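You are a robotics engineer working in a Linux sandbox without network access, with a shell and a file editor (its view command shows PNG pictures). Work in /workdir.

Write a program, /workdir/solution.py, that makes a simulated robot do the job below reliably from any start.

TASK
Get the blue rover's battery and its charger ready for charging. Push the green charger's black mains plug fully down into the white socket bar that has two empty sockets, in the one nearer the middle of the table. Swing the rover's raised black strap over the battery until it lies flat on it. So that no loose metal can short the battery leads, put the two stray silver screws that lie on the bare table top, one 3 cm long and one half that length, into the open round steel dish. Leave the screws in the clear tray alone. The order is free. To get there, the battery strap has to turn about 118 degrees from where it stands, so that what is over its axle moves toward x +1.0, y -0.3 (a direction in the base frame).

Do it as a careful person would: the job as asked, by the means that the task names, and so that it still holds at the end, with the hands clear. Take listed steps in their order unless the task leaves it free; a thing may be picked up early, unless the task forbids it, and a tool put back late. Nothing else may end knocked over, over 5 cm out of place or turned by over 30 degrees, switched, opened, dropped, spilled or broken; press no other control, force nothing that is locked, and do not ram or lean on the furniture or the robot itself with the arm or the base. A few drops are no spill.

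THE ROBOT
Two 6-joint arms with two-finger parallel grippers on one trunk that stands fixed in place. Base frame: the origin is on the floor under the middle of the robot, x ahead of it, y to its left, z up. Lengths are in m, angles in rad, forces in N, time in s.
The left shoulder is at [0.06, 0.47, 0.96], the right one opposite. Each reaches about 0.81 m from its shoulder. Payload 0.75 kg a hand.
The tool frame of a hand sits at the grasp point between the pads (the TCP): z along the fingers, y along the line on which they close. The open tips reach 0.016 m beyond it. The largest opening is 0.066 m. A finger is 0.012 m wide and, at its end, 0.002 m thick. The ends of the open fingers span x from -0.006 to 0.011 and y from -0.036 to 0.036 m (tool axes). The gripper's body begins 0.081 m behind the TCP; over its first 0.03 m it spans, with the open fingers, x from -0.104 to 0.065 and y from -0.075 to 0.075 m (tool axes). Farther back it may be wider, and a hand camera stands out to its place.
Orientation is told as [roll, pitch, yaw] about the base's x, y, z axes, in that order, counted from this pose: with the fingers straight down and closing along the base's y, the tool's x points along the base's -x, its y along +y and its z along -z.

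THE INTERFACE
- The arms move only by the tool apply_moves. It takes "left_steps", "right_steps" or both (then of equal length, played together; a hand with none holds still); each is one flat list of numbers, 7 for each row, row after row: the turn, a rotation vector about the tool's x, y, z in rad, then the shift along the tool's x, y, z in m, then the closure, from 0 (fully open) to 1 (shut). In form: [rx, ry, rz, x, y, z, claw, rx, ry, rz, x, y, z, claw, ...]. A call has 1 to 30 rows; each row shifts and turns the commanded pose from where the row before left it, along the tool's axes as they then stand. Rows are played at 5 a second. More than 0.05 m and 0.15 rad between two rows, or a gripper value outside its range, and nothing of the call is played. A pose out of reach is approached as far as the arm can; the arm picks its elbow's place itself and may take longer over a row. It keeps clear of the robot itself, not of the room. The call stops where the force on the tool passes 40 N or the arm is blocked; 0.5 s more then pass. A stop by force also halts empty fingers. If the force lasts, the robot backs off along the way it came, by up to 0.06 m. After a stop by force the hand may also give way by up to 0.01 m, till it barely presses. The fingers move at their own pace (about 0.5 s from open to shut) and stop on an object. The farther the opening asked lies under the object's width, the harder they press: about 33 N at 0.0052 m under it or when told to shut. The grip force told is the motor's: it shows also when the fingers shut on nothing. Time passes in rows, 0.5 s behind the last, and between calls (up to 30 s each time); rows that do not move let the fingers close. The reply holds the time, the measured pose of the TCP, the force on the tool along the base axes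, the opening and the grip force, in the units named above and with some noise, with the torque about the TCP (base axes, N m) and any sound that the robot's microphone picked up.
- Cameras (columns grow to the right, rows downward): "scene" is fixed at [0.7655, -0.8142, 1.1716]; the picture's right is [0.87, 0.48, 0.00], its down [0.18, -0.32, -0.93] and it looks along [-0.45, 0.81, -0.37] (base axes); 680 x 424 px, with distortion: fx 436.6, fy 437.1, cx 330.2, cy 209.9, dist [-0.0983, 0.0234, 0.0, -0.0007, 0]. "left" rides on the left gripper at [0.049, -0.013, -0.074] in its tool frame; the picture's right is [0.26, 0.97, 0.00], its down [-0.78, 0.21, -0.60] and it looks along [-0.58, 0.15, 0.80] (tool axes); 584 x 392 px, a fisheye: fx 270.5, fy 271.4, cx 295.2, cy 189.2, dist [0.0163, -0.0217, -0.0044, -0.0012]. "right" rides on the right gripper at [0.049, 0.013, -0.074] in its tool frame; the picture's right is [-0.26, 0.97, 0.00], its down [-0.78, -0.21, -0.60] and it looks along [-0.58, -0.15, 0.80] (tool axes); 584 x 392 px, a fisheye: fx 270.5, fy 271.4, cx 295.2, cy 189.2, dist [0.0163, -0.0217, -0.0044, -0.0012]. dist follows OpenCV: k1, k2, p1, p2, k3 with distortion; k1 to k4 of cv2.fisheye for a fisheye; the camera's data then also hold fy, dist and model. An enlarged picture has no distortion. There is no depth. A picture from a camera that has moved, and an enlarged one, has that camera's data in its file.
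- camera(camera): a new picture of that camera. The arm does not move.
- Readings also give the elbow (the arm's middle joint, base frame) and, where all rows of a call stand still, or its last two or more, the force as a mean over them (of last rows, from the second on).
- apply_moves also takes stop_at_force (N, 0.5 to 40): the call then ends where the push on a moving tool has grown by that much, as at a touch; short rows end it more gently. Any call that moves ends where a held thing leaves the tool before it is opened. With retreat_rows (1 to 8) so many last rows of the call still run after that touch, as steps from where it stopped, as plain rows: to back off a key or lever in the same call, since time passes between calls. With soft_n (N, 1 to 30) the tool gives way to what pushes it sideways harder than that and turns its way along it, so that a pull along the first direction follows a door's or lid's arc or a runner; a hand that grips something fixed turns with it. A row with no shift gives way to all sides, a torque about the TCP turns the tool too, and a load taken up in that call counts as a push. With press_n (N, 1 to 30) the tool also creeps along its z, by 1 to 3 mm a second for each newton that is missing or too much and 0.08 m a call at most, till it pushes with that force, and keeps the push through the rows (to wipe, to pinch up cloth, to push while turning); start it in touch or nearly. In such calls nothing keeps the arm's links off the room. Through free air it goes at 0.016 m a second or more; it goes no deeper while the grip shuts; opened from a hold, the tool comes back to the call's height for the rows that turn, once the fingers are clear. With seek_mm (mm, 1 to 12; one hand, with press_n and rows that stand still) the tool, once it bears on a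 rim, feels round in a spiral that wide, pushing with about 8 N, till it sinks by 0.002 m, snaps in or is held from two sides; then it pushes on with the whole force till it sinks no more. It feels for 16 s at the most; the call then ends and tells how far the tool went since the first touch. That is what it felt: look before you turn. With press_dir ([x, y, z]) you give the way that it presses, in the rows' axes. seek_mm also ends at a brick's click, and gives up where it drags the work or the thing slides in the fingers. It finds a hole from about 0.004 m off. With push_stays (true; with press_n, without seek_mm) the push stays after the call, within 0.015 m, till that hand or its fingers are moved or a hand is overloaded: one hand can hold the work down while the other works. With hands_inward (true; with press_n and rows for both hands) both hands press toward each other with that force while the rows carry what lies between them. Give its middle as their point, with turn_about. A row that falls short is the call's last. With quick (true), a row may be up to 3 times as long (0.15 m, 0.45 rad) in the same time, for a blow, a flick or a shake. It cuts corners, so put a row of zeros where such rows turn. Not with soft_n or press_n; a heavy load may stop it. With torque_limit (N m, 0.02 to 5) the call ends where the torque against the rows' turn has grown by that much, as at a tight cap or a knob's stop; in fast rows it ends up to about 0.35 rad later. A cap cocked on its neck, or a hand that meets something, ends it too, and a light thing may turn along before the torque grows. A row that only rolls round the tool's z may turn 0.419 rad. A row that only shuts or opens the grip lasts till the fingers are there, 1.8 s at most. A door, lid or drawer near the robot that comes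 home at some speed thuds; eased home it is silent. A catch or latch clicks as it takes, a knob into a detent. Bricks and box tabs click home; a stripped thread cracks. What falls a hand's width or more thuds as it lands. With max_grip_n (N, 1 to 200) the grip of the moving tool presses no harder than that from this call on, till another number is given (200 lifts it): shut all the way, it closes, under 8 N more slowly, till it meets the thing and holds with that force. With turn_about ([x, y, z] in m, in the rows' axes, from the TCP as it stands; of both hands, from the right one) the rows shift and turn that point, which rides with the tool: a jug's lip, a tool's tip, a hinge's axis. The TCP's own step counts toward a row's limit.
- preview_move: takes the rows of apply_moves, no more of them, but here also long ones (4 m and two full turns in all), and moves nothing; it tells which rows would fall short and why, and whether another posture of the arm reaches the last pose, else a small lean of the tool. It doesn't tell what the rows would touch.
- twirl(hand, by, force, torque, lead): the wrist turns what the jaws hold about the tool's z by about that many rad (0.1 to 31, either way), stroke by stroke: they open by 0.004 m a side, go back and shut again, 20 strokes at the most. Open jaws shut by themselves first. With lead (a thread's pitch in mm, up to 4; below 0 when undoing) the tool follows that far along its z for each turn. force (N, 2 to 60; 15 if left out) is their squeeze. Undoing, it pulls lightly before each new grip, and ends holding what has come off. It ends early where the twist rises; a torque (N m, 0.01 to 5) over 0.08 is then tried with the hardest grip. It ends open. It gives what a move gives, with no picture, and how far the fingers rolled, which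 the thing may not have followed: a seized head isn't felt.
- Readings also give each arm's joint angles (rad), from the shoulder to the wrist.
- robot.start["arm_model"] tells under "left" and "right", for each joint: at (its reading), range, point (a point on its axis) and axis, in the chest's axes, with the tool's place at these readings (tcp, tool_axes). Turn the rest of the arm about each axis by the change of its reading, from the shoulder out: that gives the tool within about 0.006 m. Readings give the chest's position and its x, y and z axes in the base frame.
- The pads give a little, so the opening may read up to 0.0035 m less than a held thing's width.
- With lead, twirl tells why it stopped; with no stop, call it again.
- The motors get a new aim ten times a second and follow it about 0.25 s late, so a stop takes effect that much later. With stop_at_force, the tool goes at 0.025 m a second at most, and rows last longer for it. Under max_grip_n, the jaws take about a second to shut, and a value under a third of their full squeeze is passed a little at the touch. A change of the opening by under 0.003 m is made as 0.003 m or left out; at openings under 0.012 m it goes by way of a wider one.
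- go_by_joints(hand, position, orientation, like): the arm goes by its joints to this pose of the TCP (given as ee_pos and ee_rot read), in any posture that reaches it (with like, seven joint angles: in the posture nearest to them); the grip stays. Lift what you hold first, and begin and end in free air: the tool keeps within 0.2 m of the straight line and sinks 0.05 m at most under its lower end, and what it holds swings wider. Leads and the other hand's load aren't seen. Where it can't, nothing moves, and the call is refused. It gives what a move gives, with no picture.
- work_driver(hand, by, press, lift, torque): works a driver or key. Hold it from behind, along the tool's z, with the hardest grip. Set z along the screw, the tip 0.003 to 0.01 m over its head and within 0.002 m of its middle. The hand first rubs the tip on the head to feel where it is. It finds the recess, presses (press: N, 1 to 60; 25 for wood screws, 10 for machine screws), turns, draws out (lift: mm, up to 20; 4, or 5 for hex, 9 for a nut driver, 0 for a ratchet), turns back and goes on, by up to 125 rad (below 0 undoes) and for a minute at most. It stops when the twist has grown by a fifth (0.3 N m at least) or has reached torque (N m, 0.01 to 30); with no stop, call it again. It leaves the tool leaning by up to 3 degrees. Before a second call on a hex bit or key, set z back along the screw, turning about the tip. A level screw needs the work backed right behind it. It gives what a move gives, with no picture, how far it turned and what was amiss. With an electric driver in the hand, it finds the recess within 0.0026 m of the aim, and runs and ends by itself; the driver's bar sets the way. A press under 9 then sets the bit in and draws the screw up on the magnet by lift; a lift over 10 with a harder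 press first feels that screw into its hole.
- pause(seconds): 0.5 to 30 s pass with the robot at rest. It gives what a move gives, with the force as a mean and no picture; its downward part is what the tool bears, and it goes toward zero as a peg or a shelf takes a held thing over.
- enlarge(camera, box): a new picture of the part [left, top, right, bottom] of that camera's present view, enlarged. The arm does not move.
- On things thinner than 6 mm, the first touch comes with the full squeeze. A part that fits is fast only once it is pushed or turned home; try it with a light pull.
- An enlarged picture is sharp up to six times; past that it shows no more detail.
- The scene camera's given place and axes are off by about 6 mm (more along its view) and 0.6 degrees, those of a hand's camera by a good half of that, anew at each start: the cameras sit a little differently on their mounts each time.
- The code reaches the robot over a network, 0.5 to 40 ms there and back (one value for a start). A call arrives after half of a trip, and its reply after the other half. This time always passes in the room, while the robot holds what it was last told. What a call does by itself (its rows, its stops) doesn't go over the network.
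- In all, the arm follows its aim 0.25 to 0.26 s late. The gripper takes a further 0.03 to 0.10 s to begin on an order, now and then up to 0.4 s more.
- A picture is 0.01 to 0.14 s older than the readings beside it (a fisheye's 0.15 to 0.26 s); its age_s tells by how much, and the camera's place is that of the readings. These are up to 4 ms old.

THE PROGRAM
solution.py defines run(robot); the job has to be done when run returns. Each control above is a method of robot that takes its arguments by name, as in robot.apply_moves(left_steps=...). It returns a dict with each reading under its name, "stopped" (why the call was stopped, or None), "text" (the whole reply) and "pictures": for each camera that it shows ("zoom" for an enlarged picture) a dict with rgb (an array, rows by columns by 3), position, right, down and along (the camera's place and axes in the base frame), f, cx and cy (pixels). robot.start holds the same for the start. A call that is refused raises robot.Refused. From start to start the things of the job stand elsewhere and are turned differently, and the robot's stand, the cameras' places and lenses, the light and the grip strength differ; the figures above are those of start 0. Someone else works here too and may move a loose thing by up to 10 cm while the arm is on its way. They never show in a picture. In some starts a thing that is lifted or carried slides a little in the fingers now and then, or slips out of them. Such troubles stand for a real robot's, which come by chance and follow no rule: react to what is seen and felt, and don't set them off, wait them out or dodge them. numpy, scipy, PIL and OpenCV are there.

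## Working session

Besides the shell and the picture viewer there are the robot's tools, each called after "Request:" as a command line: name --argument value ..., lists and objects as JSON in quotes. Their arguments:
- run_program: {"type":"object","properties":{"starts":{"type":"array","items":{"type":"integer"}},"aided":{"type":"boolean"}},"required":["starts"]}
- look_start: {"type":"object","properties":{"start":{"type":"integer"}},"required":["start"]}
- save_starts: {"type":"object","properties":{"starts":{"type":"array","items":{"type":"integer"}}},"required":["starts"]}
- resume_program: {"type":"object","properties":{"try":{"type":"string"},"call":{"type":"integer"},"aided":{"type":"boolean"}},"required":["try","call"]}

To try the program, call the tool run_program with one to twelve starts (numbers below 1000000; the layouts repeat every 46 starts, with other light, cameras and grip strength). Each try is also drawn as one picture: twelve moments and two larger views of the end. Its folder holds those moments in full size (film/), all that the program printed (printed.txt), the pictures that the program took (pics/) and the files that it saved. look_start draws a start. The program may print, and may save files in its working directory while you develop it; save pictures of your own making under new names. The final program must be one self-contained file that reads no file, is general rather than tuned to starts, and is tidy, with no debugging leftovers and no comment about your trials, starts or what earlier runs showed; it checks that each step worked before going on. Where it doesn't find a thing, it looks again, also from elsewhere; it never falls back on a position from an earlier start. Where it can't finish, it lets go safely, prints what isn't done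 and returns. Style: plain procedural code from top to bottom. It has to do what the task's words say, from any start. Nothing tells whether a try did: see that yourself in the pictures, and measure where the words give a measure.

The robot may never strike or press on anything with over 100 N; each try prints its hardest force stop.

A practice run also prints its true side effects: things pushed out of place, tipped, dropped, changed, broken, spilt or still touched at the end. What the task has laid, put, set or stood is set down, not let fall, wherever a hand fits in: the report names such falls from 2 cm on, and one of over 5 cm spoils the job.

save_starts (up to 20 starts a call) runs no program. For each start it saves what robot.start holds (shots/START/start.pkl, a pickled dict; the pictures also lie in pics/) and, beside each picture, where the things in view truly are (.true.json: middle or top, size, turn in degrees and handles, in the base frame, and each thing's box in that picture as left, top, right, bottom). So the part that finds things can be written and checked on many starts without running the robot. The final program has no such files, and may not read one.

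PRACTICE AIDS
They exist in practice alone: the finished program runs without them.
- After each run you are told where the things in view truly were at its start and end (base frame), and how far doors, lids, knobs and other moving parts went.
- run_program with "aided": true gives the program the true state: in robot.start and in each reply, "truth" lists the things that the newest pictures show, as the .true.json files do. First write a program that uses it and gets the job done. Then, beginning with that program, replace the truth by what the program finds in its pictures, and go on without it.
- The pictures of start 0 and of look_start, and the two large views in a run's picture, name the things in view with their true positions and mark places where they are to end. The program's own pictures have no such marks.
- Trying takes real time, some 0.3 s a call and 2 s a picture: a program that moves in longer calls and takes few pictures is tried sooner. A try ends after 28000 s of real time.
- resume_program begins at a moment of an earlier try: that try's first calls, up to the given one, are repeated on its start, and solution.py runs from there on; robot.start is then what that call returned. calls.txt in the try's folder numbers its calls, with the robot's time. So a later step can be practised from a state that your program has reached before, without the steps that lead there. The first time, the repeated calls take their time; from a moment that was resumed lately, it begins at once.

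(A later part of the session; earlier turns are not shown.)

Request:
run_program --starts '[46,47,48,49,50,51,52,53,54,55]'

```text
start 46: the program ran to its end; ended at 472 s after 302 calls; force stops 0; side effects: none; picture: runs/043_start46/film.png
truly, at the start (base frame, m): battery charger plug middle [0.516, -0.228, 0.761], turned -20.0 degrees; socket middle [0.402, -0.31, 0.768], turned 90.0 degrees; battery strap middle [0.522, 0.259, 0.88], turned to 120.0 degrees (shut -3.0, open 170.0); long screw middle [0.581, -0.152, 0.742], turned -73.0 degrees; steel parts dish middle [0.619, -0.243, 0.752], turned 154.0 degrees; balance board middle [0.39, 0.055, 0.744], turned 90.0 degrees; balance board lead middle [0.394, 0.011, 0.746]; charge current dial middle [0.458, -0.121, 0.793], turned to 0.0 degrees (shut 0.0, open 180.0); start button middle [0.457, -0.038, 0.788], slid to -0.0 (shut 0.0, open 0.002); motor nut middle [0.466, 0.236, 0.827], turned 75.0 degrees; balance wire middle [0.5, 0.121, 0.798]; balance wire middle [0.503, 0.119, 0.799]; balance wire middle [0.506, 0.118, 0.798]; balance wire middle [0.508, 0.118, 0.798]; charger mode switch middle [0.457, -0.08, 0.789], slid to 0.0 (shut 0.0, open 0.01); motor nut middle [0.491, 0.228, 0.827], turned 75.0 degrees
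truly, at the end (base frame, m): battery charger plug middle [0.402, -0.31, 0.782], turned 90.0 degrees; socket middle [0.402, -0.31, 0.768], turned 90.0 degrees; battery strap middle [0.568, 0.246, 0.852], turned to -0.4 degrees (shut -3.0, open 170.0); long screw middle [0.605, -0.241, 0.749], turned -158.0 degrees; steel parts dish middle [0.619, -0.243, 0.752], turned 154.0 degrees; short screw middle [0.617, -0.251, 0.749], turned 14.0 degrees; slotted wall panel middle [0.457, 0.332, 0.849], turned 76.0 degrees; drive wheel middle [0.444, 0.256, 0.778], turned to 0.0 degrees (shut 0.0, open 360.0); rover battery middle [0.567, 0.267, 0.839], turned 76.0 degrees; battery charger cord middle [0.478, -0.252, 0.768]; rover chassis middle [0.609, 0.397, 0.805], turned 76.0 degrees; organiser lid middle [0.575, 0.623, 0.818], turned to 91.0 degrees (shut 0.0, open 92.0); controller module middle [0.644, 0.338, 0.849], turned 76.0 degrees; terminal block middle [0.502, 0.652, 0.75], turned 33.0 degrees; timber stand middle [0.574, 0.281, 0.776], turned 76.0 degrees; terminal block middle [0.492, 0.684, 0.75], turned 45.0 degrees
truly, parts that move: battery strap turns from -3 (shut) to 170 (open) degrees: 120 at the start, -0.4 to 120 on the way, -0.4 at the end; charge current dial turns from 0 (shut) to 180 (open) degrees: 0 at the start, 0 to 0 on the way, 0 at the end; start button slides from 0 (shut) to 2 (open) mm: -0 at the start, -0 to -0 on the way, -0 at the end; charger mode switch slides from 0 (shut) to 10 (open) mm: 0 at the start, 0 to 0 on the way, 0 at the end; drive wheel turns from 0 (shut) to 360 (open) degrees: 0 at the start, 0 to 0 on the way, 0 at the end; drive wheel turns from 0 (shut) to 360 (open) degrees: 0 at the start, 0 to 0 on the way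, 0 at the end; drive wheel turns from 0 (shut) to 360 (open) degrees: 0 at the start, 0 to 0 on the way, 0 at the end; organiser lid turns from 0 (shut) to 92 (open) degrees: 91 at the start, 91 to 91 on the way, 91 at the end

start 47: the program ran to its end; ended at 444 s after 297 calls; force stops 0; side effects: none; picture: runs/043_start47/film.png
truly, at the start (base frame, m): battery charger plug middle [0.551, -0.242, 0.761], turned -173.0 degrees; socket middle [0.402, -0.31, 0.768], turned 90.0 degrees; battery strap middle [0.522, 0.259, 0.88], turned to 120.0 degrees (shut -3.0, open 170.0); steel parts dish middle [0.649, -0.225, 0.752], turned 78.0 degrees; balance board middle [0.39, 0.055, 0.744], turned 90.0 degrees; balance wire middle [0.5, 0.121, 0.798]; balance wire middle [0.503, 0.119, 0.799]; start button middle [0.457, -0.038, 0.788], slid to -0.0 (shut 0.0, open 0.002); balance board lead middle [0.394, 0.011, 0.746]; balance wire middle [0.506, 0.118, 0.798]; balance wire middle [0.508, 0.118, 0.798]; battery power lead middle [0.534, 0.092, 0.799]; slotted wall panel middle [0.457, 0.333, 0.849], turned 75.0 degrees; battery return lead middle [0.545, 0.09, 0.796]; drive wheel middle [0.443, 0.258, 0.778], turned to 0.0 degrees (shut 0.0, open 360.0); battery charger middle [0.435, -0.085, 0.762], turned 90.0 degrees
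truly, at the end (base frame, m): battery charger plug middle [0.402, -0.31, 0.782], turned 90.0 degrees; socket middle [0.402, -0.31, 0.768], turned 90.0 degrees; battery strap middle [0.569, 0.246, 0.852], turned to -0.4 degrees (shut -3.0, open 170.0); long screw middle [0.63, -0.224, 0.749], turned -158.0 degrees; steel parts dish middle [0.649, -0.225, 0.752], turned 78.0 degrees; short screw middle [0.649, -0.235, 0.749], turned -154.0 degrees; slotted wall panel middle [0.458, 0.332, 0.849], turned 76.0 degrees; drive wheel middle [0.444, 0.256, 0.778], turned to 0.0 degrees (shut 0.0, open 360.0); rover battery middle [0.568, 0.267, 0.839], turned 76.0 degrees; battery charger cord middle [0.453, -0.249, 0.762]; rover chassis middle [0.61, 0.397, 0.805], turned 76.0 degrees; organiser lid middle [0.575, 0.623, 0.818], turned to 91.0 degrees (shut 0.0, open 92.0); controller module middle [0.645, 0.338, 0.849], turned 76.0 degrees; timber stand middle [0.574, 0.281, 0.776], turned 76.0 degrees; terminal block middle [0.502, 0.652, 0.75], turned 33.0 degrees; kitchen scale middle [0.62, -0.455, 0.749], turned 90.0 degrees
truly, parts that move: battery strap turns from -3 (shut) to 170 (open) degrees: 120 at the start, -0.4 to 120 on the way, -0.4 at the end; start button slides from 0 (shut) to 2 (open) mm: -0 at the start, -0 to -0 on the way, -0 at the end; drive wheel turns from 0 (shut) to 360 (open) degrees: 0 at the start, 0 to 0 on the way, 0 at the end; drive wheel turns from 0 (shut) to 360 (open) degrees: 0 at the start, 0 to 0 on the way, 0 at the end; drive wheel turns from 0 (shut) to 360 (open) degrees: 0 at the start, 0 to 0 on the way, 0 at the end; organiser lid turns from 0 (shut) to 92 (open) degrees: 91 at the start, 91 to 91 on the way, 91 at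 the end; drive wheel turns from 0 (shut) to 360 (open) degrees: 0 at the start, 0 to 0 on the way, 0 at the end; drive wheel turns from 0 (shut) to 360 (open) degrees: 0 at the start, 0 to 0 on the way, 0 at the end

start 48: the program ran to its end; ended at 467 s after 307 calls; force stops 0; side effects: none; picture: runs/043_start48/film.png
truly, at the start (base frame, m): battery charger plug middle [0.479, -0.255, 0.761], turned 48.0 degrees; socket middle [0.352, -0.26, 0.768], turned 90.0 degrees; battery strap middle [0.472, 0.309, 0.88], turned to 120.0 degrees (shut -3.0, open 170.0); long screw middle [0.528, -0.125, 0.742], turned -172.0 degrees; steel parts dish middle [0.59, -0.2, 0.752], turned 90.0 degrees; short screw middle [0.532, -0.286, 0.742], turned 72.0 degrees; start button middle [0.407, 0.012, 0.788], slid to -0.0 (shut 0.0, open 0.002); balance wire middle [0.45, 0.171, 0.798]; balance wire middle [0.453, 0.169, 0.799]; balance board middle [0.34, 0.105, 0.744], turned 90.0 degrees; balance wire middle [0.456, 0.168, 0.798]; balance wire middle [0.458, 0.168, 0.798]; balance board lead middle [0.344, 0.061, 0.746]; motor nut middle [0.417, 0.286, 0.827], turned 75.0 degrees; charger mode switch middle [0.407, -0.03, 0.789], slid to 0.0 (shut 0.0, open 0.01); motor nut middle [0.441, 0.278, 0.827], turned 75.0 degrees
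truly, at the end (base frame, m): battery charger plug middle [0.352, -0.26, 0.782], turned 90.0 degrees; socket middle [0.352, -0.26, 0.768], turned 90.0 degrees; battery strap middle [0.52, 0.296, 0.852], turned to -0.4 degrees (shut -3.0, open 170.0); long screw middle [0.586, -0.211, 0.749], turned -152.0 degrees; steel parts dish middle [0.59, -0.2, 0.752], turned 90.0 degrees; short screw middle [0.588, -0.193, 0.749], turned 22.0 degrees; slotted wall panel middle [0.408, 0.381, 0.849], turned 76.0 degrees; motor nut middle [0.419, 0.284, 0.827], turned 76.0 degrees; rover battery middle [0.518, 0.316, 0.839], turned 76.0 degrees; drive wheel middle [0.395, 0.305, 0.778], turned to 0.0 degrees (shut 0.0, open 360.0); rover chassis middle [0.56, 0.447, 0.805], turned 76.0 degrees; controller module middle [0.595, 0.388, 0.849], turned 76.0 degrees; timber stand middle [0.525, 0.331, 0.776], turned 76.0 degrees; organiser lid middle [0.525, 0.673, 0.818], turned to 91.0 degrees (shut 0.0, open 92.0); kitchen scale middle [0.57, -0.405, 0.749], turned 90.0 degrees; battery charger cord middle [0.41, -0.208, 0.757]
truly, parts that move: battery strap turns from -3 (shut) to 170 (open) degrees: 120 at the start, -0.4 to 120 on the way, -0.4 at the end; start button slides from 0 (shut) to 2 (open) mm: -0 at the start, -0 to -0 on the way, -0 at the end; charger mode switch slides from 0 (shut) to 10 (open) mm: 0 at the start, 0 to 0 on the way, 0 at the end; drive wheel turns from 0 (shut) to 360 (open) degrees: 0 at the start, 0 to 0 on the way, 0 at the end; organiser lid turns from 0 (shut) to 92 (open) degrees: 91 at the start, 91 to 91 on the way, 91 at the end; drive wheel turns from 0 (shut) to 360 (open) degrees: 0 at the start, 0 to 0 on the way, 0 at the end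; drive wheel turns from 0 (shut) to 360 (open) degrees: 0 at the start, 0 to 0 on the way, 0 at the end; drive wheel turns from 0 (shut) to 360 (open) degrees: 0 at the start, 0 to 0 on the way, 0 at the end

start 49: the program ran to its end; ended at 507 s after 341 calls; force stops 0; side effects: none; picture: runs/043_start49/film.png
truly, at the start (base frame, m): battery charger plug middle [0.48, -0.364, 0.761], turned 118.0 degrees; socket middle [0.352, -0.36, 0.768], turned 90.0 degrees; battery strap middle [0.472, 0.209, 0.88], turned to 120.0 degrees (shut -3.0, open 170.0); steel parts dish middle [0.577, -0.263, 0.752], turned -128.0 degrees; short screw middle [0.548, -0.382, 0.742], turned -9.0 degrees; motor nut middle [0.417, 0.186, 0.827], turned 75.0 degrees; motor nut middle [0.441, 0.178, 0.827], turned 75.0 degrees; balance wire middle [0.45, 0.071, 0.798]; balance wire middle [0.453, 0.069, 0.799]; balance wire middle [0.456, 0.068, 0.798]; balance wire middle [0.458, 0.068, 0.798]; battery power lead middle [0.484, 0.042, 0.799]; battery return lead middle [0.495, 0.04, 0.796]; slotted wall panel middle [0.407, 0.283, 0.849], turned 75.0 degrees; drive wheel middle [0.393, 0.208, 0.778], turned to 0.0 degrees (shut 0.0, open 360.0); balance board middle [0.34, 0.005, 0.744], turned 90.0 degrees
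truly, at the end (base frame, m): battery charger plug middle [0.352, -0.36, 0.782], turned 90.0 degrees; socket middle [0.352, -0.36, 0.768], turned 90.0 degrees; battery strap middle [0.52, 0.195, 0.852], turned to -0.4 degrees (shut -3.0, open 170.0); long screw middle [0.576, -0.279, 0.749], turned -123.0 degrees; steel parts dish middle [0.577, -0.263, 0.752], turned -128.0 degrees; short screw middle [0.572, -0.256, 0.749], turned 35.0 degrees; slotted wall panel middle [0.408, 0.281, 0.849], turned 76.0 degrees; organiser lid middle [0.525, 0.573, 0.818], turned to 91.0 degrees (shut 0.0, open 92.0); battery charger cord middle [0.427, -0.302, 0.764]; motor nut middle [0.428, 0.212, 0.827], turned 76.0 degrees; motor nut middle [0.452, 0.207, 0.827], turned 76.0 degrees; motor nut middle [0.419, 0.183, 0.827], turned 76.0 degrees; rover battery middle [0.518, 0.216, 0.839], turned 76.0 degrees; rover chassis middle [0.56, 0.346, 0.805], turned 76.0 degrees; terminal block middle [0.442, 0.634, 0.75], turned 45.0 degrees; controller module middle [0.595, 0.288, 0.849], turned 76.0 degrees
truly, parts that move: battery strap turns from -3 (shut) to 170 (open) degrees: 120 at the start, -0.4 to 120 on the way, -0.4 at the end; drive wheel turns from 0 (shut) to 360 (open) degrees: 0 at the start, 0 to 0 on the way, 0 at the end; reverse switch slides from 0 (shut) to 3 (open) mm: 0 at the start, 0 to 0 on the way, 0 at the end; light switch slides from 0 (shut) to 3 (open) mm: 0 at the start, 0 to 0 on the way, 0 at the end; organiser lid turns from 0 (shut) to 92 (open) degrees: 91 at the start, 91 to 91 on the way, 91 at the end; charge current dial turns from 0 (shut) to 180 (open) degrees: 0 at the start, 0 to 0 on the way, 0 at the end; drive wheel turns from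 0 (shut) to 360 (open) degrees: 0 at the start, 0 to 0 on the way, 0 at the end; drive wheel turns from 0 (shut) to 360 (open) degrees: 0 at the start, 0 to 0 on the way, 0 at the end

start 50: the program ran to its end; ended at 462 s after 297 calls; force stops 0; side effects: none; picture: runs/043_start50/film.png
truly, at the start (base frame, m): battery charger plug middle [0.48, -0.298, 0.761], turned 52.0 degrees; socket middle [0.352, -0.36, 0.768], turned 90.0 degrees; battery strap middle [0.472, 0.209, 0.88], turned to 120.0 degrees (shut -3.0, open 170.0); long screw middle [0.615, -0.144, 0.742], turned 157.0 degrees; steel parts dish middle [0.577, -0.314, 0.752], turned -9.0 degrees; balance wire middle [0.45, 0.071, 0.798]; balance wire middle [0.453, 0.069, 0.799]; balance wire middle [0.456, 0.068, 0.798]; balance wire middle [0.458, 0.068, 0.798]; battery power lead middle [0.484, 0.042, 0.799]; motor nut middle [0.417, 0.186, 0.827], turned 75.0 degrees; motor nut middle [0.441, 0.178, 0.827], turned 75.0 degrees; start button middle [0.407, -0.088, 0.788], slid to -0.0 (shut 0.0, open 0.002); battery return lead middle [0.495, 0.04, 0.796]; balance board middle [0.34, 0.005, 0.744], turned 90.0 degrees; balance board lead middle [0.344, -0.039, 0.746]
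truly, at the end (base frame, m): battery charger plug middle [0.352, -0.36, 0.781], turned 90.0 degrees; socket middle [0.352, -0.36, 0.768], turned 90.0 degrees; battery strap middle [0.518, 0.196, 0.852], turned to -0.4 degrees (shut -3.0, open 170.0); long screw middle [0.567, -0.325, 0.749], turned -161.0 degrees; steel parts dish middle [0.577, -0.314, 0.752], turned -9.0 degrees; short screw middle [0.574, -0.299, 0.749], turned -148.0 degrees; slotted wall panel middle [0.407, 0.282, 0.849], turned 75.0 degrees; battery charger cord middle [0.43, -0.297, 0.769]; organiser lid middle [0.525, 0.573, 0.818], turned to 91.0 degrees (shut 0.0, open 92.0); motor nut middle [0.426, 0.214, 0.827], turned 75.0 degrees; motor nut middle [0.451, 0.208, 0.827], turned 75.0 degrees; motor nut middle [0.417, 0.185, 0.827], turned 75.0 degrees; terminal block middle [0.452, 0.602, 0.75], turned 33.0 degrees; rover battery middle [0.517, 0.217, 0.839], turned 75.0 degrees; drive wheel middle [0.393, 0.207, 0.778], turned to 0.0 degrees (shut 0.0, open 360.0); motor nut middle [0.442, 0.177, 0.827], turned 75.0 degrees
truly, parts that move: battery strap turns from -3 (shut) to 170 (open) degrees: 120 at the start, -0.4 to 120 on the way, -0.4 at the end; start button slides from 0 (shut) to 2 (open) mm: -0 at the start, -0 to -0 on the way, -0 at the end; drive wheel turns from 0 (shut) to 360 (open) degrees: 0 at the start, 0 to 0 on the way, 0 at the end; drive wheel turns from 0 (shut) to 360 (open) degrees: 0 at the start, 0 to 0 on the way, 0 at the end; drive wheel turns from 0 (shut) to 360 (open) degrees: 0 at the start, 0 to 0 on the way, 0 at the end; organiser lid turns from 0 (shut) to 92 (open) degrees: 91 at the start, 91 to 91 on the way, 91 at the end; charge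 current dial turns from 0 (shut) to 180 (open) degrees: 0 at the start, 0 to 0 on the way, 0 at the end; charger mode switch slides from 0 (shut) to 10 (open) mm: 0 at the start, 0 to 0 on the way, 0 at the end

start 51: the program ran to its end; ended at 453 s after 295 calls; force stops 0; side effects: none; picture: runs/043_start51/film.png
truly, at the start (base frame, m): battery charger plug middle [0.5, -0.277, 0.761], turned -136.0 degrees; socket middle [0.352, -0.31, 0.768], turned 90.0 degrees; battery strap middle [0.472, 0.259, 0.88], turned to 120.0 degrees (shut -3.0, open 170.0); long screw middle [0.63, -0.076, 0.742], turned 10.0 degrees; steel parts dish middle [0.588, -0.169, 0.752], turned -144.0 degrees; charge current dial middle [0.408, -0.121, 0.793], turned to 0.0 degrees (shut 0.0, open 180.0); balance wire middle [0.45, 0.121, 0.798]; balance wire middle [0.453, 0.119, 0.799]; balance wire middle [0.456, 0.118, 0.798]; balance wire middle [0.458, 0.118, 0.798]; balance board middle [0.34, 0.055, 0.744], turned 90.0 degrees; start button middle [0.407, -0.038, 0.788], slid to -0.0 (shut 0.0, open 0.002); battery charger middle [0.385, -0.085, 0.762], turned 90.0 degrees; balance board lead middle [0.344, 0.011, 0.746]; battery power lead middle [0.484, 0.092, 0.799]; battery return lead middle [0.495, 0.09, 0.796]
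truly, at the end (base frame, m): battery charger plug middle [0.352, -0.31, 0.782], turned 90.0 degrees; socket middle [0.352, -0.31, 0.768], turned 90.0 degrees; battery strap middle [0.519, 0.246, 0.852], turned to -0.4 degrees (shut -3.0, open 170.0); long screw middle [0.579, -0.165, 0.749], turned 29.0 degrees; steel parts dish middle [0.588, -0.169, 0.752], turned -144.0 degrees; short screw middle [0.589, -0.177, 0.749], turned 29.0 degrees; slotted wall panel middle [0.408, 0.332, 0.849], turned 76.0 degrees; drive wheel middle [0.394, 0.256, 0.778], turned to 0.0 degrees (shut 0.0, open 360.0); organiser lid middle [0.525, 0.623, 0.818], turned to 91.0 degrees (shut 0.0, open 92.0); rover battery middle [0.517, 0.267, 0.839], turned 76.0 degrees; rover chassis middle [0.56, 0.397, 0.805], turned 76.0 degrees; battery charger cord middle [0.413, -0.256, 0.758]; controller module middle [0.594, 0.338, 0.849], turned 76.0 degrees; kitchen scale middle [0.57, -0.455, 0.749], turned 90.0 degrees; terminal block middle [0.452, 0.652, 0.75], turned 33.0 degrees; timber stand middle [0.524, 0.281, 0.776], turned 76.0 degrees
truly, parts that move: battery strap turns from -3 (shut) to 170 (open) degrees: 120 at the start, -0.4 to 120 on the way, -0.4 at the end; charge current dial turns from 0 (shut) to 180 (open) degrees: 0 at the start, 0 to 0 on the way, 0 at the end; start button slides from 0 (shut) to 2 (open) mm: -0 at the start, -0 to -0 on the way, -0 at the end; drive wheel turns from 0 (shut) to 360 (open) degrees: 0 at the start, 0 to 0 on the way, 0 at the end; drive wheel turns from 0 (shut) to 360 (open) degrees: 0 at the start, 0 to 0 on the way, 0 at the end; drive wheel turns from 0 (shut) to 360 (open) degrees: 0 at the start, 0 to 0 on the way, 0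 at the end; organiser lid turns from 0 (shut) to 92 (open) degrees: 91 at the start, 91 to 91 on the way, 91 at the end; drive wheel turns from 0 (shut) to 360 (open) degrees: 0 at the start, 0 to 0 on the way, 0 at the end

start 52: the program ran to its end; ended at 536 s after 349 calls; force stops 0; side effects: none; picture: runs/043_start52/film.png
truly, at the start (base frame, m): battery charger plug middle [0.506, -0.276, 0.761], turned -4.0 degrees; socket middle [0.352, -0.36, 0.768], turned 90.0 degrees; battery strap middle [0.472, 0.209, 0.88], turned to 120.0 degrees (shut -3.0, open 170.0); long screw middle [0.535, -0.19, 0.742], turned -19.0 degrees; steel parts dish middle [0.59, -0.3, 0.752], turned 90.0 degrees; short screw middle [0.637, -0.37, 0.742], turned 110.0 degrees; balance wire middle [0.45, 0.071, 0.798]; balance wire middle [0.453, 0.069, 0.799]; balance wire middle [0.456, 0.068, 0.798]; balance wire middle [0.458, 0.068, 0.798]; battery power lead middle [0.484, 0.042, 0.799]; slotted wall panel middle [0.407, 0.283, 0.849], turned 75.0 degrees; battery return lead middle [0.495, 0.04, 0.796]; drive wheel middle [0.393, 0.208, 0.778], turned to 0.0 degrees (shut 0.0, open 360.0); rover battery middle [0.516, 0.217, 0.839], turned 75.0 degrees; balance board middle [0.34, 0.005, 0.744], turned 90.0 degrees
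truly, at the end (base frame, m): battery charger plug middle [0.352, -0.36, 0.781], turned 90.0 degrees; socket middle [0.352, -0.36, 0.768], turned 90.0 degrees; battery strap middle [0.519, 0.196, 0.852], turned to -0.4 degrees (shut -3.0, open 170.0); long screw middle [0.604, -0.314, 0.749], turned 25.0 degrees; steel parts dish middle [0.59, -0.3, 0.752], turned 90.0 degrees; short screw middle [0.583, -0.295, 0.749], turned -161.0 degrees; slotted wall panel middle [0.407, 0.282, 0.849], turned 76.0 degrees; organiser lid middle [0.525, 0.573, 0.818], turned to 91.0 degrees (shut 0.0, open 92.0); battery charger cord middle [0.411, -0.308, 0.76]; motor nut middle [0.427, 0.213, 0.827], turned 76.0 degrees; motor nut middle [0.451, 0.208, 0.827], turned 76.0 degrees; motor nut middle [0.418, 0.185, 0.827], turned 76.0 degrees; rover battery middle [0.517, 0.217, 0.839], turned 76.0 degrees; rover chassis middle [0.559, 0.347, 0.805], turned 76.0 degrees; motor nut middle [0.443, 0.176, 0.827], turned 76.0 degrees; drive wheel middle [0.394, 0.206, 0.778], turned to 0.0 degrees (shut 0.0, open 360.0)
truly, parts that move: battery strap turns from -3 (shut) to 170 (open) degrees: 120 at the start, -0.4 to 120 on the way, -0.4 at the end; drive wheel turns from 0 (shut) to 360 (open) degrees: 0 at the start, 0 to 0 on the way, 0 at the end; organiser lid turns from 0 (shut) to 92 (open) degrees: 91 at the start, 91 to 91 on the way, 91 at the end; charge current dial turns from 0 (shut) to 180 (open) degrees: 0 at the start, 0 to 0 on the way, 0 at the end; drive wheel turns from 0 (shut) to 360 (open) degrees: 0 at the start, 0 to 0 on the way, 0 at the end; drive wheel turns from 0 (shut) to 360 (open) degrees: 0 at the start, 0 to 0 on the way, 0 at the end; charger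 mode switch slides from 0 (shut) to 10 (open) mm: 0 at the start, 0 to 0 on the way, 0 at the end; start button slides from 0 (shut) to 2 (open) mm: -0 at the start, -0 to -0 on the way, -0 at the end

start 53: the program ran to its end; ended at 454 s after 292 calls; force stops 0; side effects: none; picture: runs/043_start53/film.png
truly, at the start (base frame, m): battery charger plug middle [0.459, -0.246, 0.761], turned -2.0 degrees; socket middle [0.352, -0.31, 0.768], turned 90.0 degrees; battery strap middle [0.472, 0.259, 0.88], turned to 120.0 degrees (shut -3.0, open 170.0); long screw middle [0.521, -0.081, 0.742], turned -150.0 degrees; steel parts dish middle [0.58, -0.255, 0.752], turned 174.0 degrees; motor nut middle [0.417, 0.236, 0.827], turned 75.0 degrees; motor nut middle [0.441, 0.228, 0.827], turned 75.0 degrees; balance wire middle [0.45, 0.121, 0.798]; balance wire middle [0.453, 0.119, 0.799]; balance wire middle [0.456, 0.118, 0.798]; balance wire middle [0.458, 0.118, 0.798]; slotted wall panel middle [0.407, 0.333, 0.849], turned 75.0 degrees; battery power lead middle [0.484, 0.092, 0.799]; charge current dial middle [0.408, -0.121, 0.793], turned to 0.0 degrees (shut 0.0, open 180.0); battery return lead middle [0.495, 0.09, 0.796]; charger mode switch middle [0.407, -0.08, 0.789], slid to 0.0 (shut 0.0, open 0.01)
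truly, at the end (base frame, m): battery charger plug middle [0.352, -0.31, 0.781], turned 90.0 degrees; socket middle [0.352, -0.31, 0.768], turned 90.0 degrees; battery strap middle [0.518, 0.246, 0.852], turned to -0.4 degrees (shut -3.0, open 170.0); long screw middle [0.569, -0.252, 0.749], turned -157.0 degrees; steel parts dish middle [0.58, -0.255, 0.752], turned 174.0 degrees; short screw middle [0.581, -0.264, 0.749], turned 20.0 degrees; slotted wall panel middle [0.407, 0.332, 0.849], turned 75.0 degrees; motor nut middle [0.426, 0.264, 0.827], turned 75.0 degrees; motor nut middle [0.451, 0.258, 0.827], turned 75.0 degrees; motor nut middle [0.417, 0.235, 0.827], turned 75.0 degrees; motor nut middle [0.442, 0.227, 0.827], turned 75.0 degrees; rover battery middle [0.517, 0.267, 0.839], turned 75.0 degrees; rover chassis middle [0.559, 0.397, 0.805], turned 75.0 degrees; battery charger cord middle [0.429, -0.25, 0.767]; controller module middle [0.594, 0.338, 0.849], turned 75.0 degrees; organiser lid middle [0.525, 0.623, 0.818], turned to 91.0 degrees (shut 0.0, open 92.0)
truly, parts that move: battery strap turns from -3 (shut) to 170 (open) degrees: 120 at the start, -0.4 to 120 on the way, -0.4 at the end; charge current dial turns from 0 (shut) to 180 (open) degrees: 0 at the start, 0 to 0 on the way, 0 at the end; charger mode switch slides from 0 (shut) to 10 (open) mm: 0 at the start, 0 to 0 on the way, 0 at the end; start button slides from 0 (shut) to 2 (open) mm: -0 at the start, -0 to -0 on the way, -0 at the end; drive wheel turns from 0 (shut) to 360 (open) degrees: 0 at the start, 0 to 0 on the way, 0 at the end; organiser lid turns from 0 (shut) to 92 (open) degrees: 91 at the start, 91 to 91 on the way, 91 at the end; main switch slides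 from 0 (shut) to 10 (open) mm: 0 at the start, 0 to 0 on the way, 0 at the end; kitchen scale tare button slides from 0 (shut) to 2 (open) mm: -0 at the start, -0 to -0 on the way, -0 at the end

start 54: the program ran to its end; ended at 498 s after 333 calls; force stops 0; side effects: none; picture: runs/043_start54/film.png
truly, at the start (base frame, m): battery charger plug middle [0.45, -0.195, 0.761], turned 15.0 degrees; socket middle [0.352, -0.21, 0.768], turned 90.0 degrees; battery strap middle [0.472, 0.359, 0.88], turned to 120.0 degrees (shut -3.0, open 170.0); long screw middle [0.559, 0.009, 0.742], turned -132.0 degrees; steel parts dish middle [0.567, -0.087, 0.752], turned 127.0 degrees; short screw middle [0.42, -0.283, 0.742], turned 63.0 degrees; charge current dial middle [0.408, -0.021, 0.793], turned to 0.0 degrees (shut 0.0, open 180.0); charger mode switch middle [0.407, 0.02, 0.789], slid to 0.0 (shut 0.0, open 0.01); battery charger middle [0.385, 0.015, 0.762], turned 90.0 degrees; battery charger cord middle [0.448, -0.159, 0.753]; start button middle [0.407, 0.062, 0.788], slid to -0.0 (shut 0.0, open 0.002); balance wire middle [0.45, 0.221, 0.798]; balance wire middle [0.453, 0.219, 0.799]; balance wire middle [0.456, 0.218, 0.798]; balance wire middle [0.458, 0.218, 0.798]; battery power lead middle [0.484, 0.192, 0.799]
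truly, at the end (base frame, m): battery charger plug middle [0.352, -0.21, 0.781], turned 90.0 degrees; socket middle [0.352, -0.21, 0.768], turned 90.0 degrees; battery strap middle [0.519, 0.346, 0.852], turned to -0.4 degrees (shut -3.0, open 170.0); long screw middle [0.578, -0.071, 0.749], turned -142.0 degrees; steel parts dish middle [0.567, -0.087, 0.752], turned 127.0 degrees; short screw middle [0.571, -0.094, 0.749], turned 41.0 degrees; slotted wall panel middle [0.408, 0.432, 0.849], turned 76.0 degrees; motor nut middle [0.427, 0.363, 0.827], turned 76.0 degrees; motor nut middle [0.419, 0.334, 0.827], turned 76.0 degrees; motor nut middle [0.452, 0.358, 0.827], turned 76.0 degrees; motor nut middle [0.444, 0.326, 0.827], turned 76.0 degrees; drive wheel middle [0.395, 0.356, 0.778], turned to 0.0 degrees (shut 0.0, open 360.0); rover battery middle [0.518, 0.367, 0.839], turned 76.0 degrees; rover chassis middle [0.56, 0.497, 0.805], turned 76.0 degrees; controller module middle [0.595, 0.438, 0.849], turned 76.0 degrees; timber stand middle [0.524, 0.381, 0.776], turned 76.0 degrees
truly, parts that move: battery strap turns from -3 (shut) to 170 (open) degrees: 120 at the start, -0.4 to 120 on the way, -0.4 at the end; charge current dial turns from 0 (shut) to 180 (open) degrees: 0 at the start, 0 to 0 on the way, 0 at the end; charger mode switch slides from 0 (shut) to 10 (open) mm: 0 at the start, 0 to 0 on the way, 0 at the end; start button slides from 0 (shut) to 2 (open) mm: -0 at the start, -0 to -0 on the way, -0 at the end; main switch slides from 0 (shut) to 10 (open) mm: 0 at the start, 0 to 0 on the way, 0 at the end; drive wheel turns from 0 (shut) to 360 (open) degrees: 0 at the start, 0 to 0 on the way, 0 at the end; organiser lid turns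 from 0 (shut) to 92 (open) degrees: 91 at the start, 91 to 91 on the way, 91 at the end; test button slides from 0 (shut) to 1 (open) mm: -0 at the start, -0 to -0 on the way, -0 at the end

start 55: the program ran to its end; ended at 448 s after 301 calls; force stops 0; side effects: none; picture: runs/043_start55/film.png
truly, at the start (base frame, m): battery charger plug middle [0.464, -0.23, 0.761], turned 104.0 degrees; socket middle [0.352, -0.31, 0.768], turned 90.0 degrees; battery strap middle [0.472, 0.259, 0.88], turned to 120.0 degrees (shut -3.0, open 170.0); long screw middle [0.618, -0.096, 0.742], turned -113.0 degrees; steel parts dish middle [0.577, -0.235, 0.752], turned -173.0 degrees; short screw middle [0.491, -0.284, 0.742], turned -129.0 degrees; balance wire middle [0.45, 0.121, 0.798]; balance wire middle [0.453, 0.119, 0.799]; balance wire middle [0.456, 0.118, 0.798]; balance wire middle [0.458, 0.118, 0.798]; battery power lead middle [0.484, 0.092, 0.799]; battery return lead middle [0.495, 0.09, 0.796]; balance board middle [0.34, 0.055, 0.744], turned 90.0 degrees; start button middle [0.407, -0.038, 0.788], slid to -0.0 (shut 0.0, open 0.002); slotted wall panel middle [0.407, 0.333, 0.849], turned 75.0 degrees; drive wheel middle [0.393, 0.258, 0.778], turned to 0.0 degrees (shut 0.0, open 360.0)
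truly, at the end (base frame, m): battery charger plug middle [0.352, -0.31, 0.781], turned 90.0 degrees; socket middle [0.352, -0.31, 0.768], turned 90.0 degrees; battery strap middle [0.52, 0.245, 0.852], turned to -0.4 degrees (shut -3.0, open 170.0); long screw middle [0.578, -0.227, 0.749], turned -157.0 degrees; steel parts dish middle [0.577, -0.235, 0.752], turned -173.0 degrees; short screw middle [0.575, -0.243, 0.749], turned -151.0 degrees; slotted wall panel middle [0.408, 0.331, 0.849], turned 76.0 degrees; motor nut middle [0.428, 0.262, 0.827], turned 76.0 degrees; motor nut middle [0.419, 0.234, 0.827], turned 76.0 degrees; rover battery middle [0.518, 0.266, 0.839], turned 76.0 degrees; drive wheel middle [0.395, 0.255, 0.778], turned to 0.0 degrees (shut 0.0, open 360.0); rover chassis middle [0.56, 0.396, 0.805], turned 76.0 degrees; organiser lid middle [0.525, 0.623, 0.818], turned to 91.0 degrees (shut 0.0, open 92.0); controller module middle [0.595, 0.338, 0.849], turned 76.0 degrees; battery charger cord middle [0.407, -0.259, 0.758]; timber stand middle [0.525, 0.28, 0.776], turned 76.0 degrees
truly, parts that move: battery strap turns from -3 (shut) to 170 (open) degrees: 120 at the start, -0.4 to 120 on the way, -0.4 at the end; start button slides from 0 (shut) to 2 (open) mm: -0 at the start, -0 to -0 on the way, -0 at the end; drive wheel turns from 0 (shut) to 360 (open) degrees: 0 at the start, 0 to 0 on the way, 0 at the end; charger mode switch slides from 0 (shut) to 10 (open) mm: 0 at the start, 0 to 0 on the way, 0 at the end; drive wheel turns from 0 (shut) to 360 (open) degrees: 0 at the start, 0 to 0 on the way, 0 at the end; drive wheel turns from 0 (shut) to 360 (open) degrees: 0 at the start, 0 to 0 on the way, 0 at the end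; organiser lid turns from 0 (shut) to 92 (open) degrees: 91 at the start, 91 to 91 on the way, 91 at the end; drive wheel turns from 0 (shut) to 360 (open) degrees: 0 at the start, 0 to 0 on the way, 0 at the end
```

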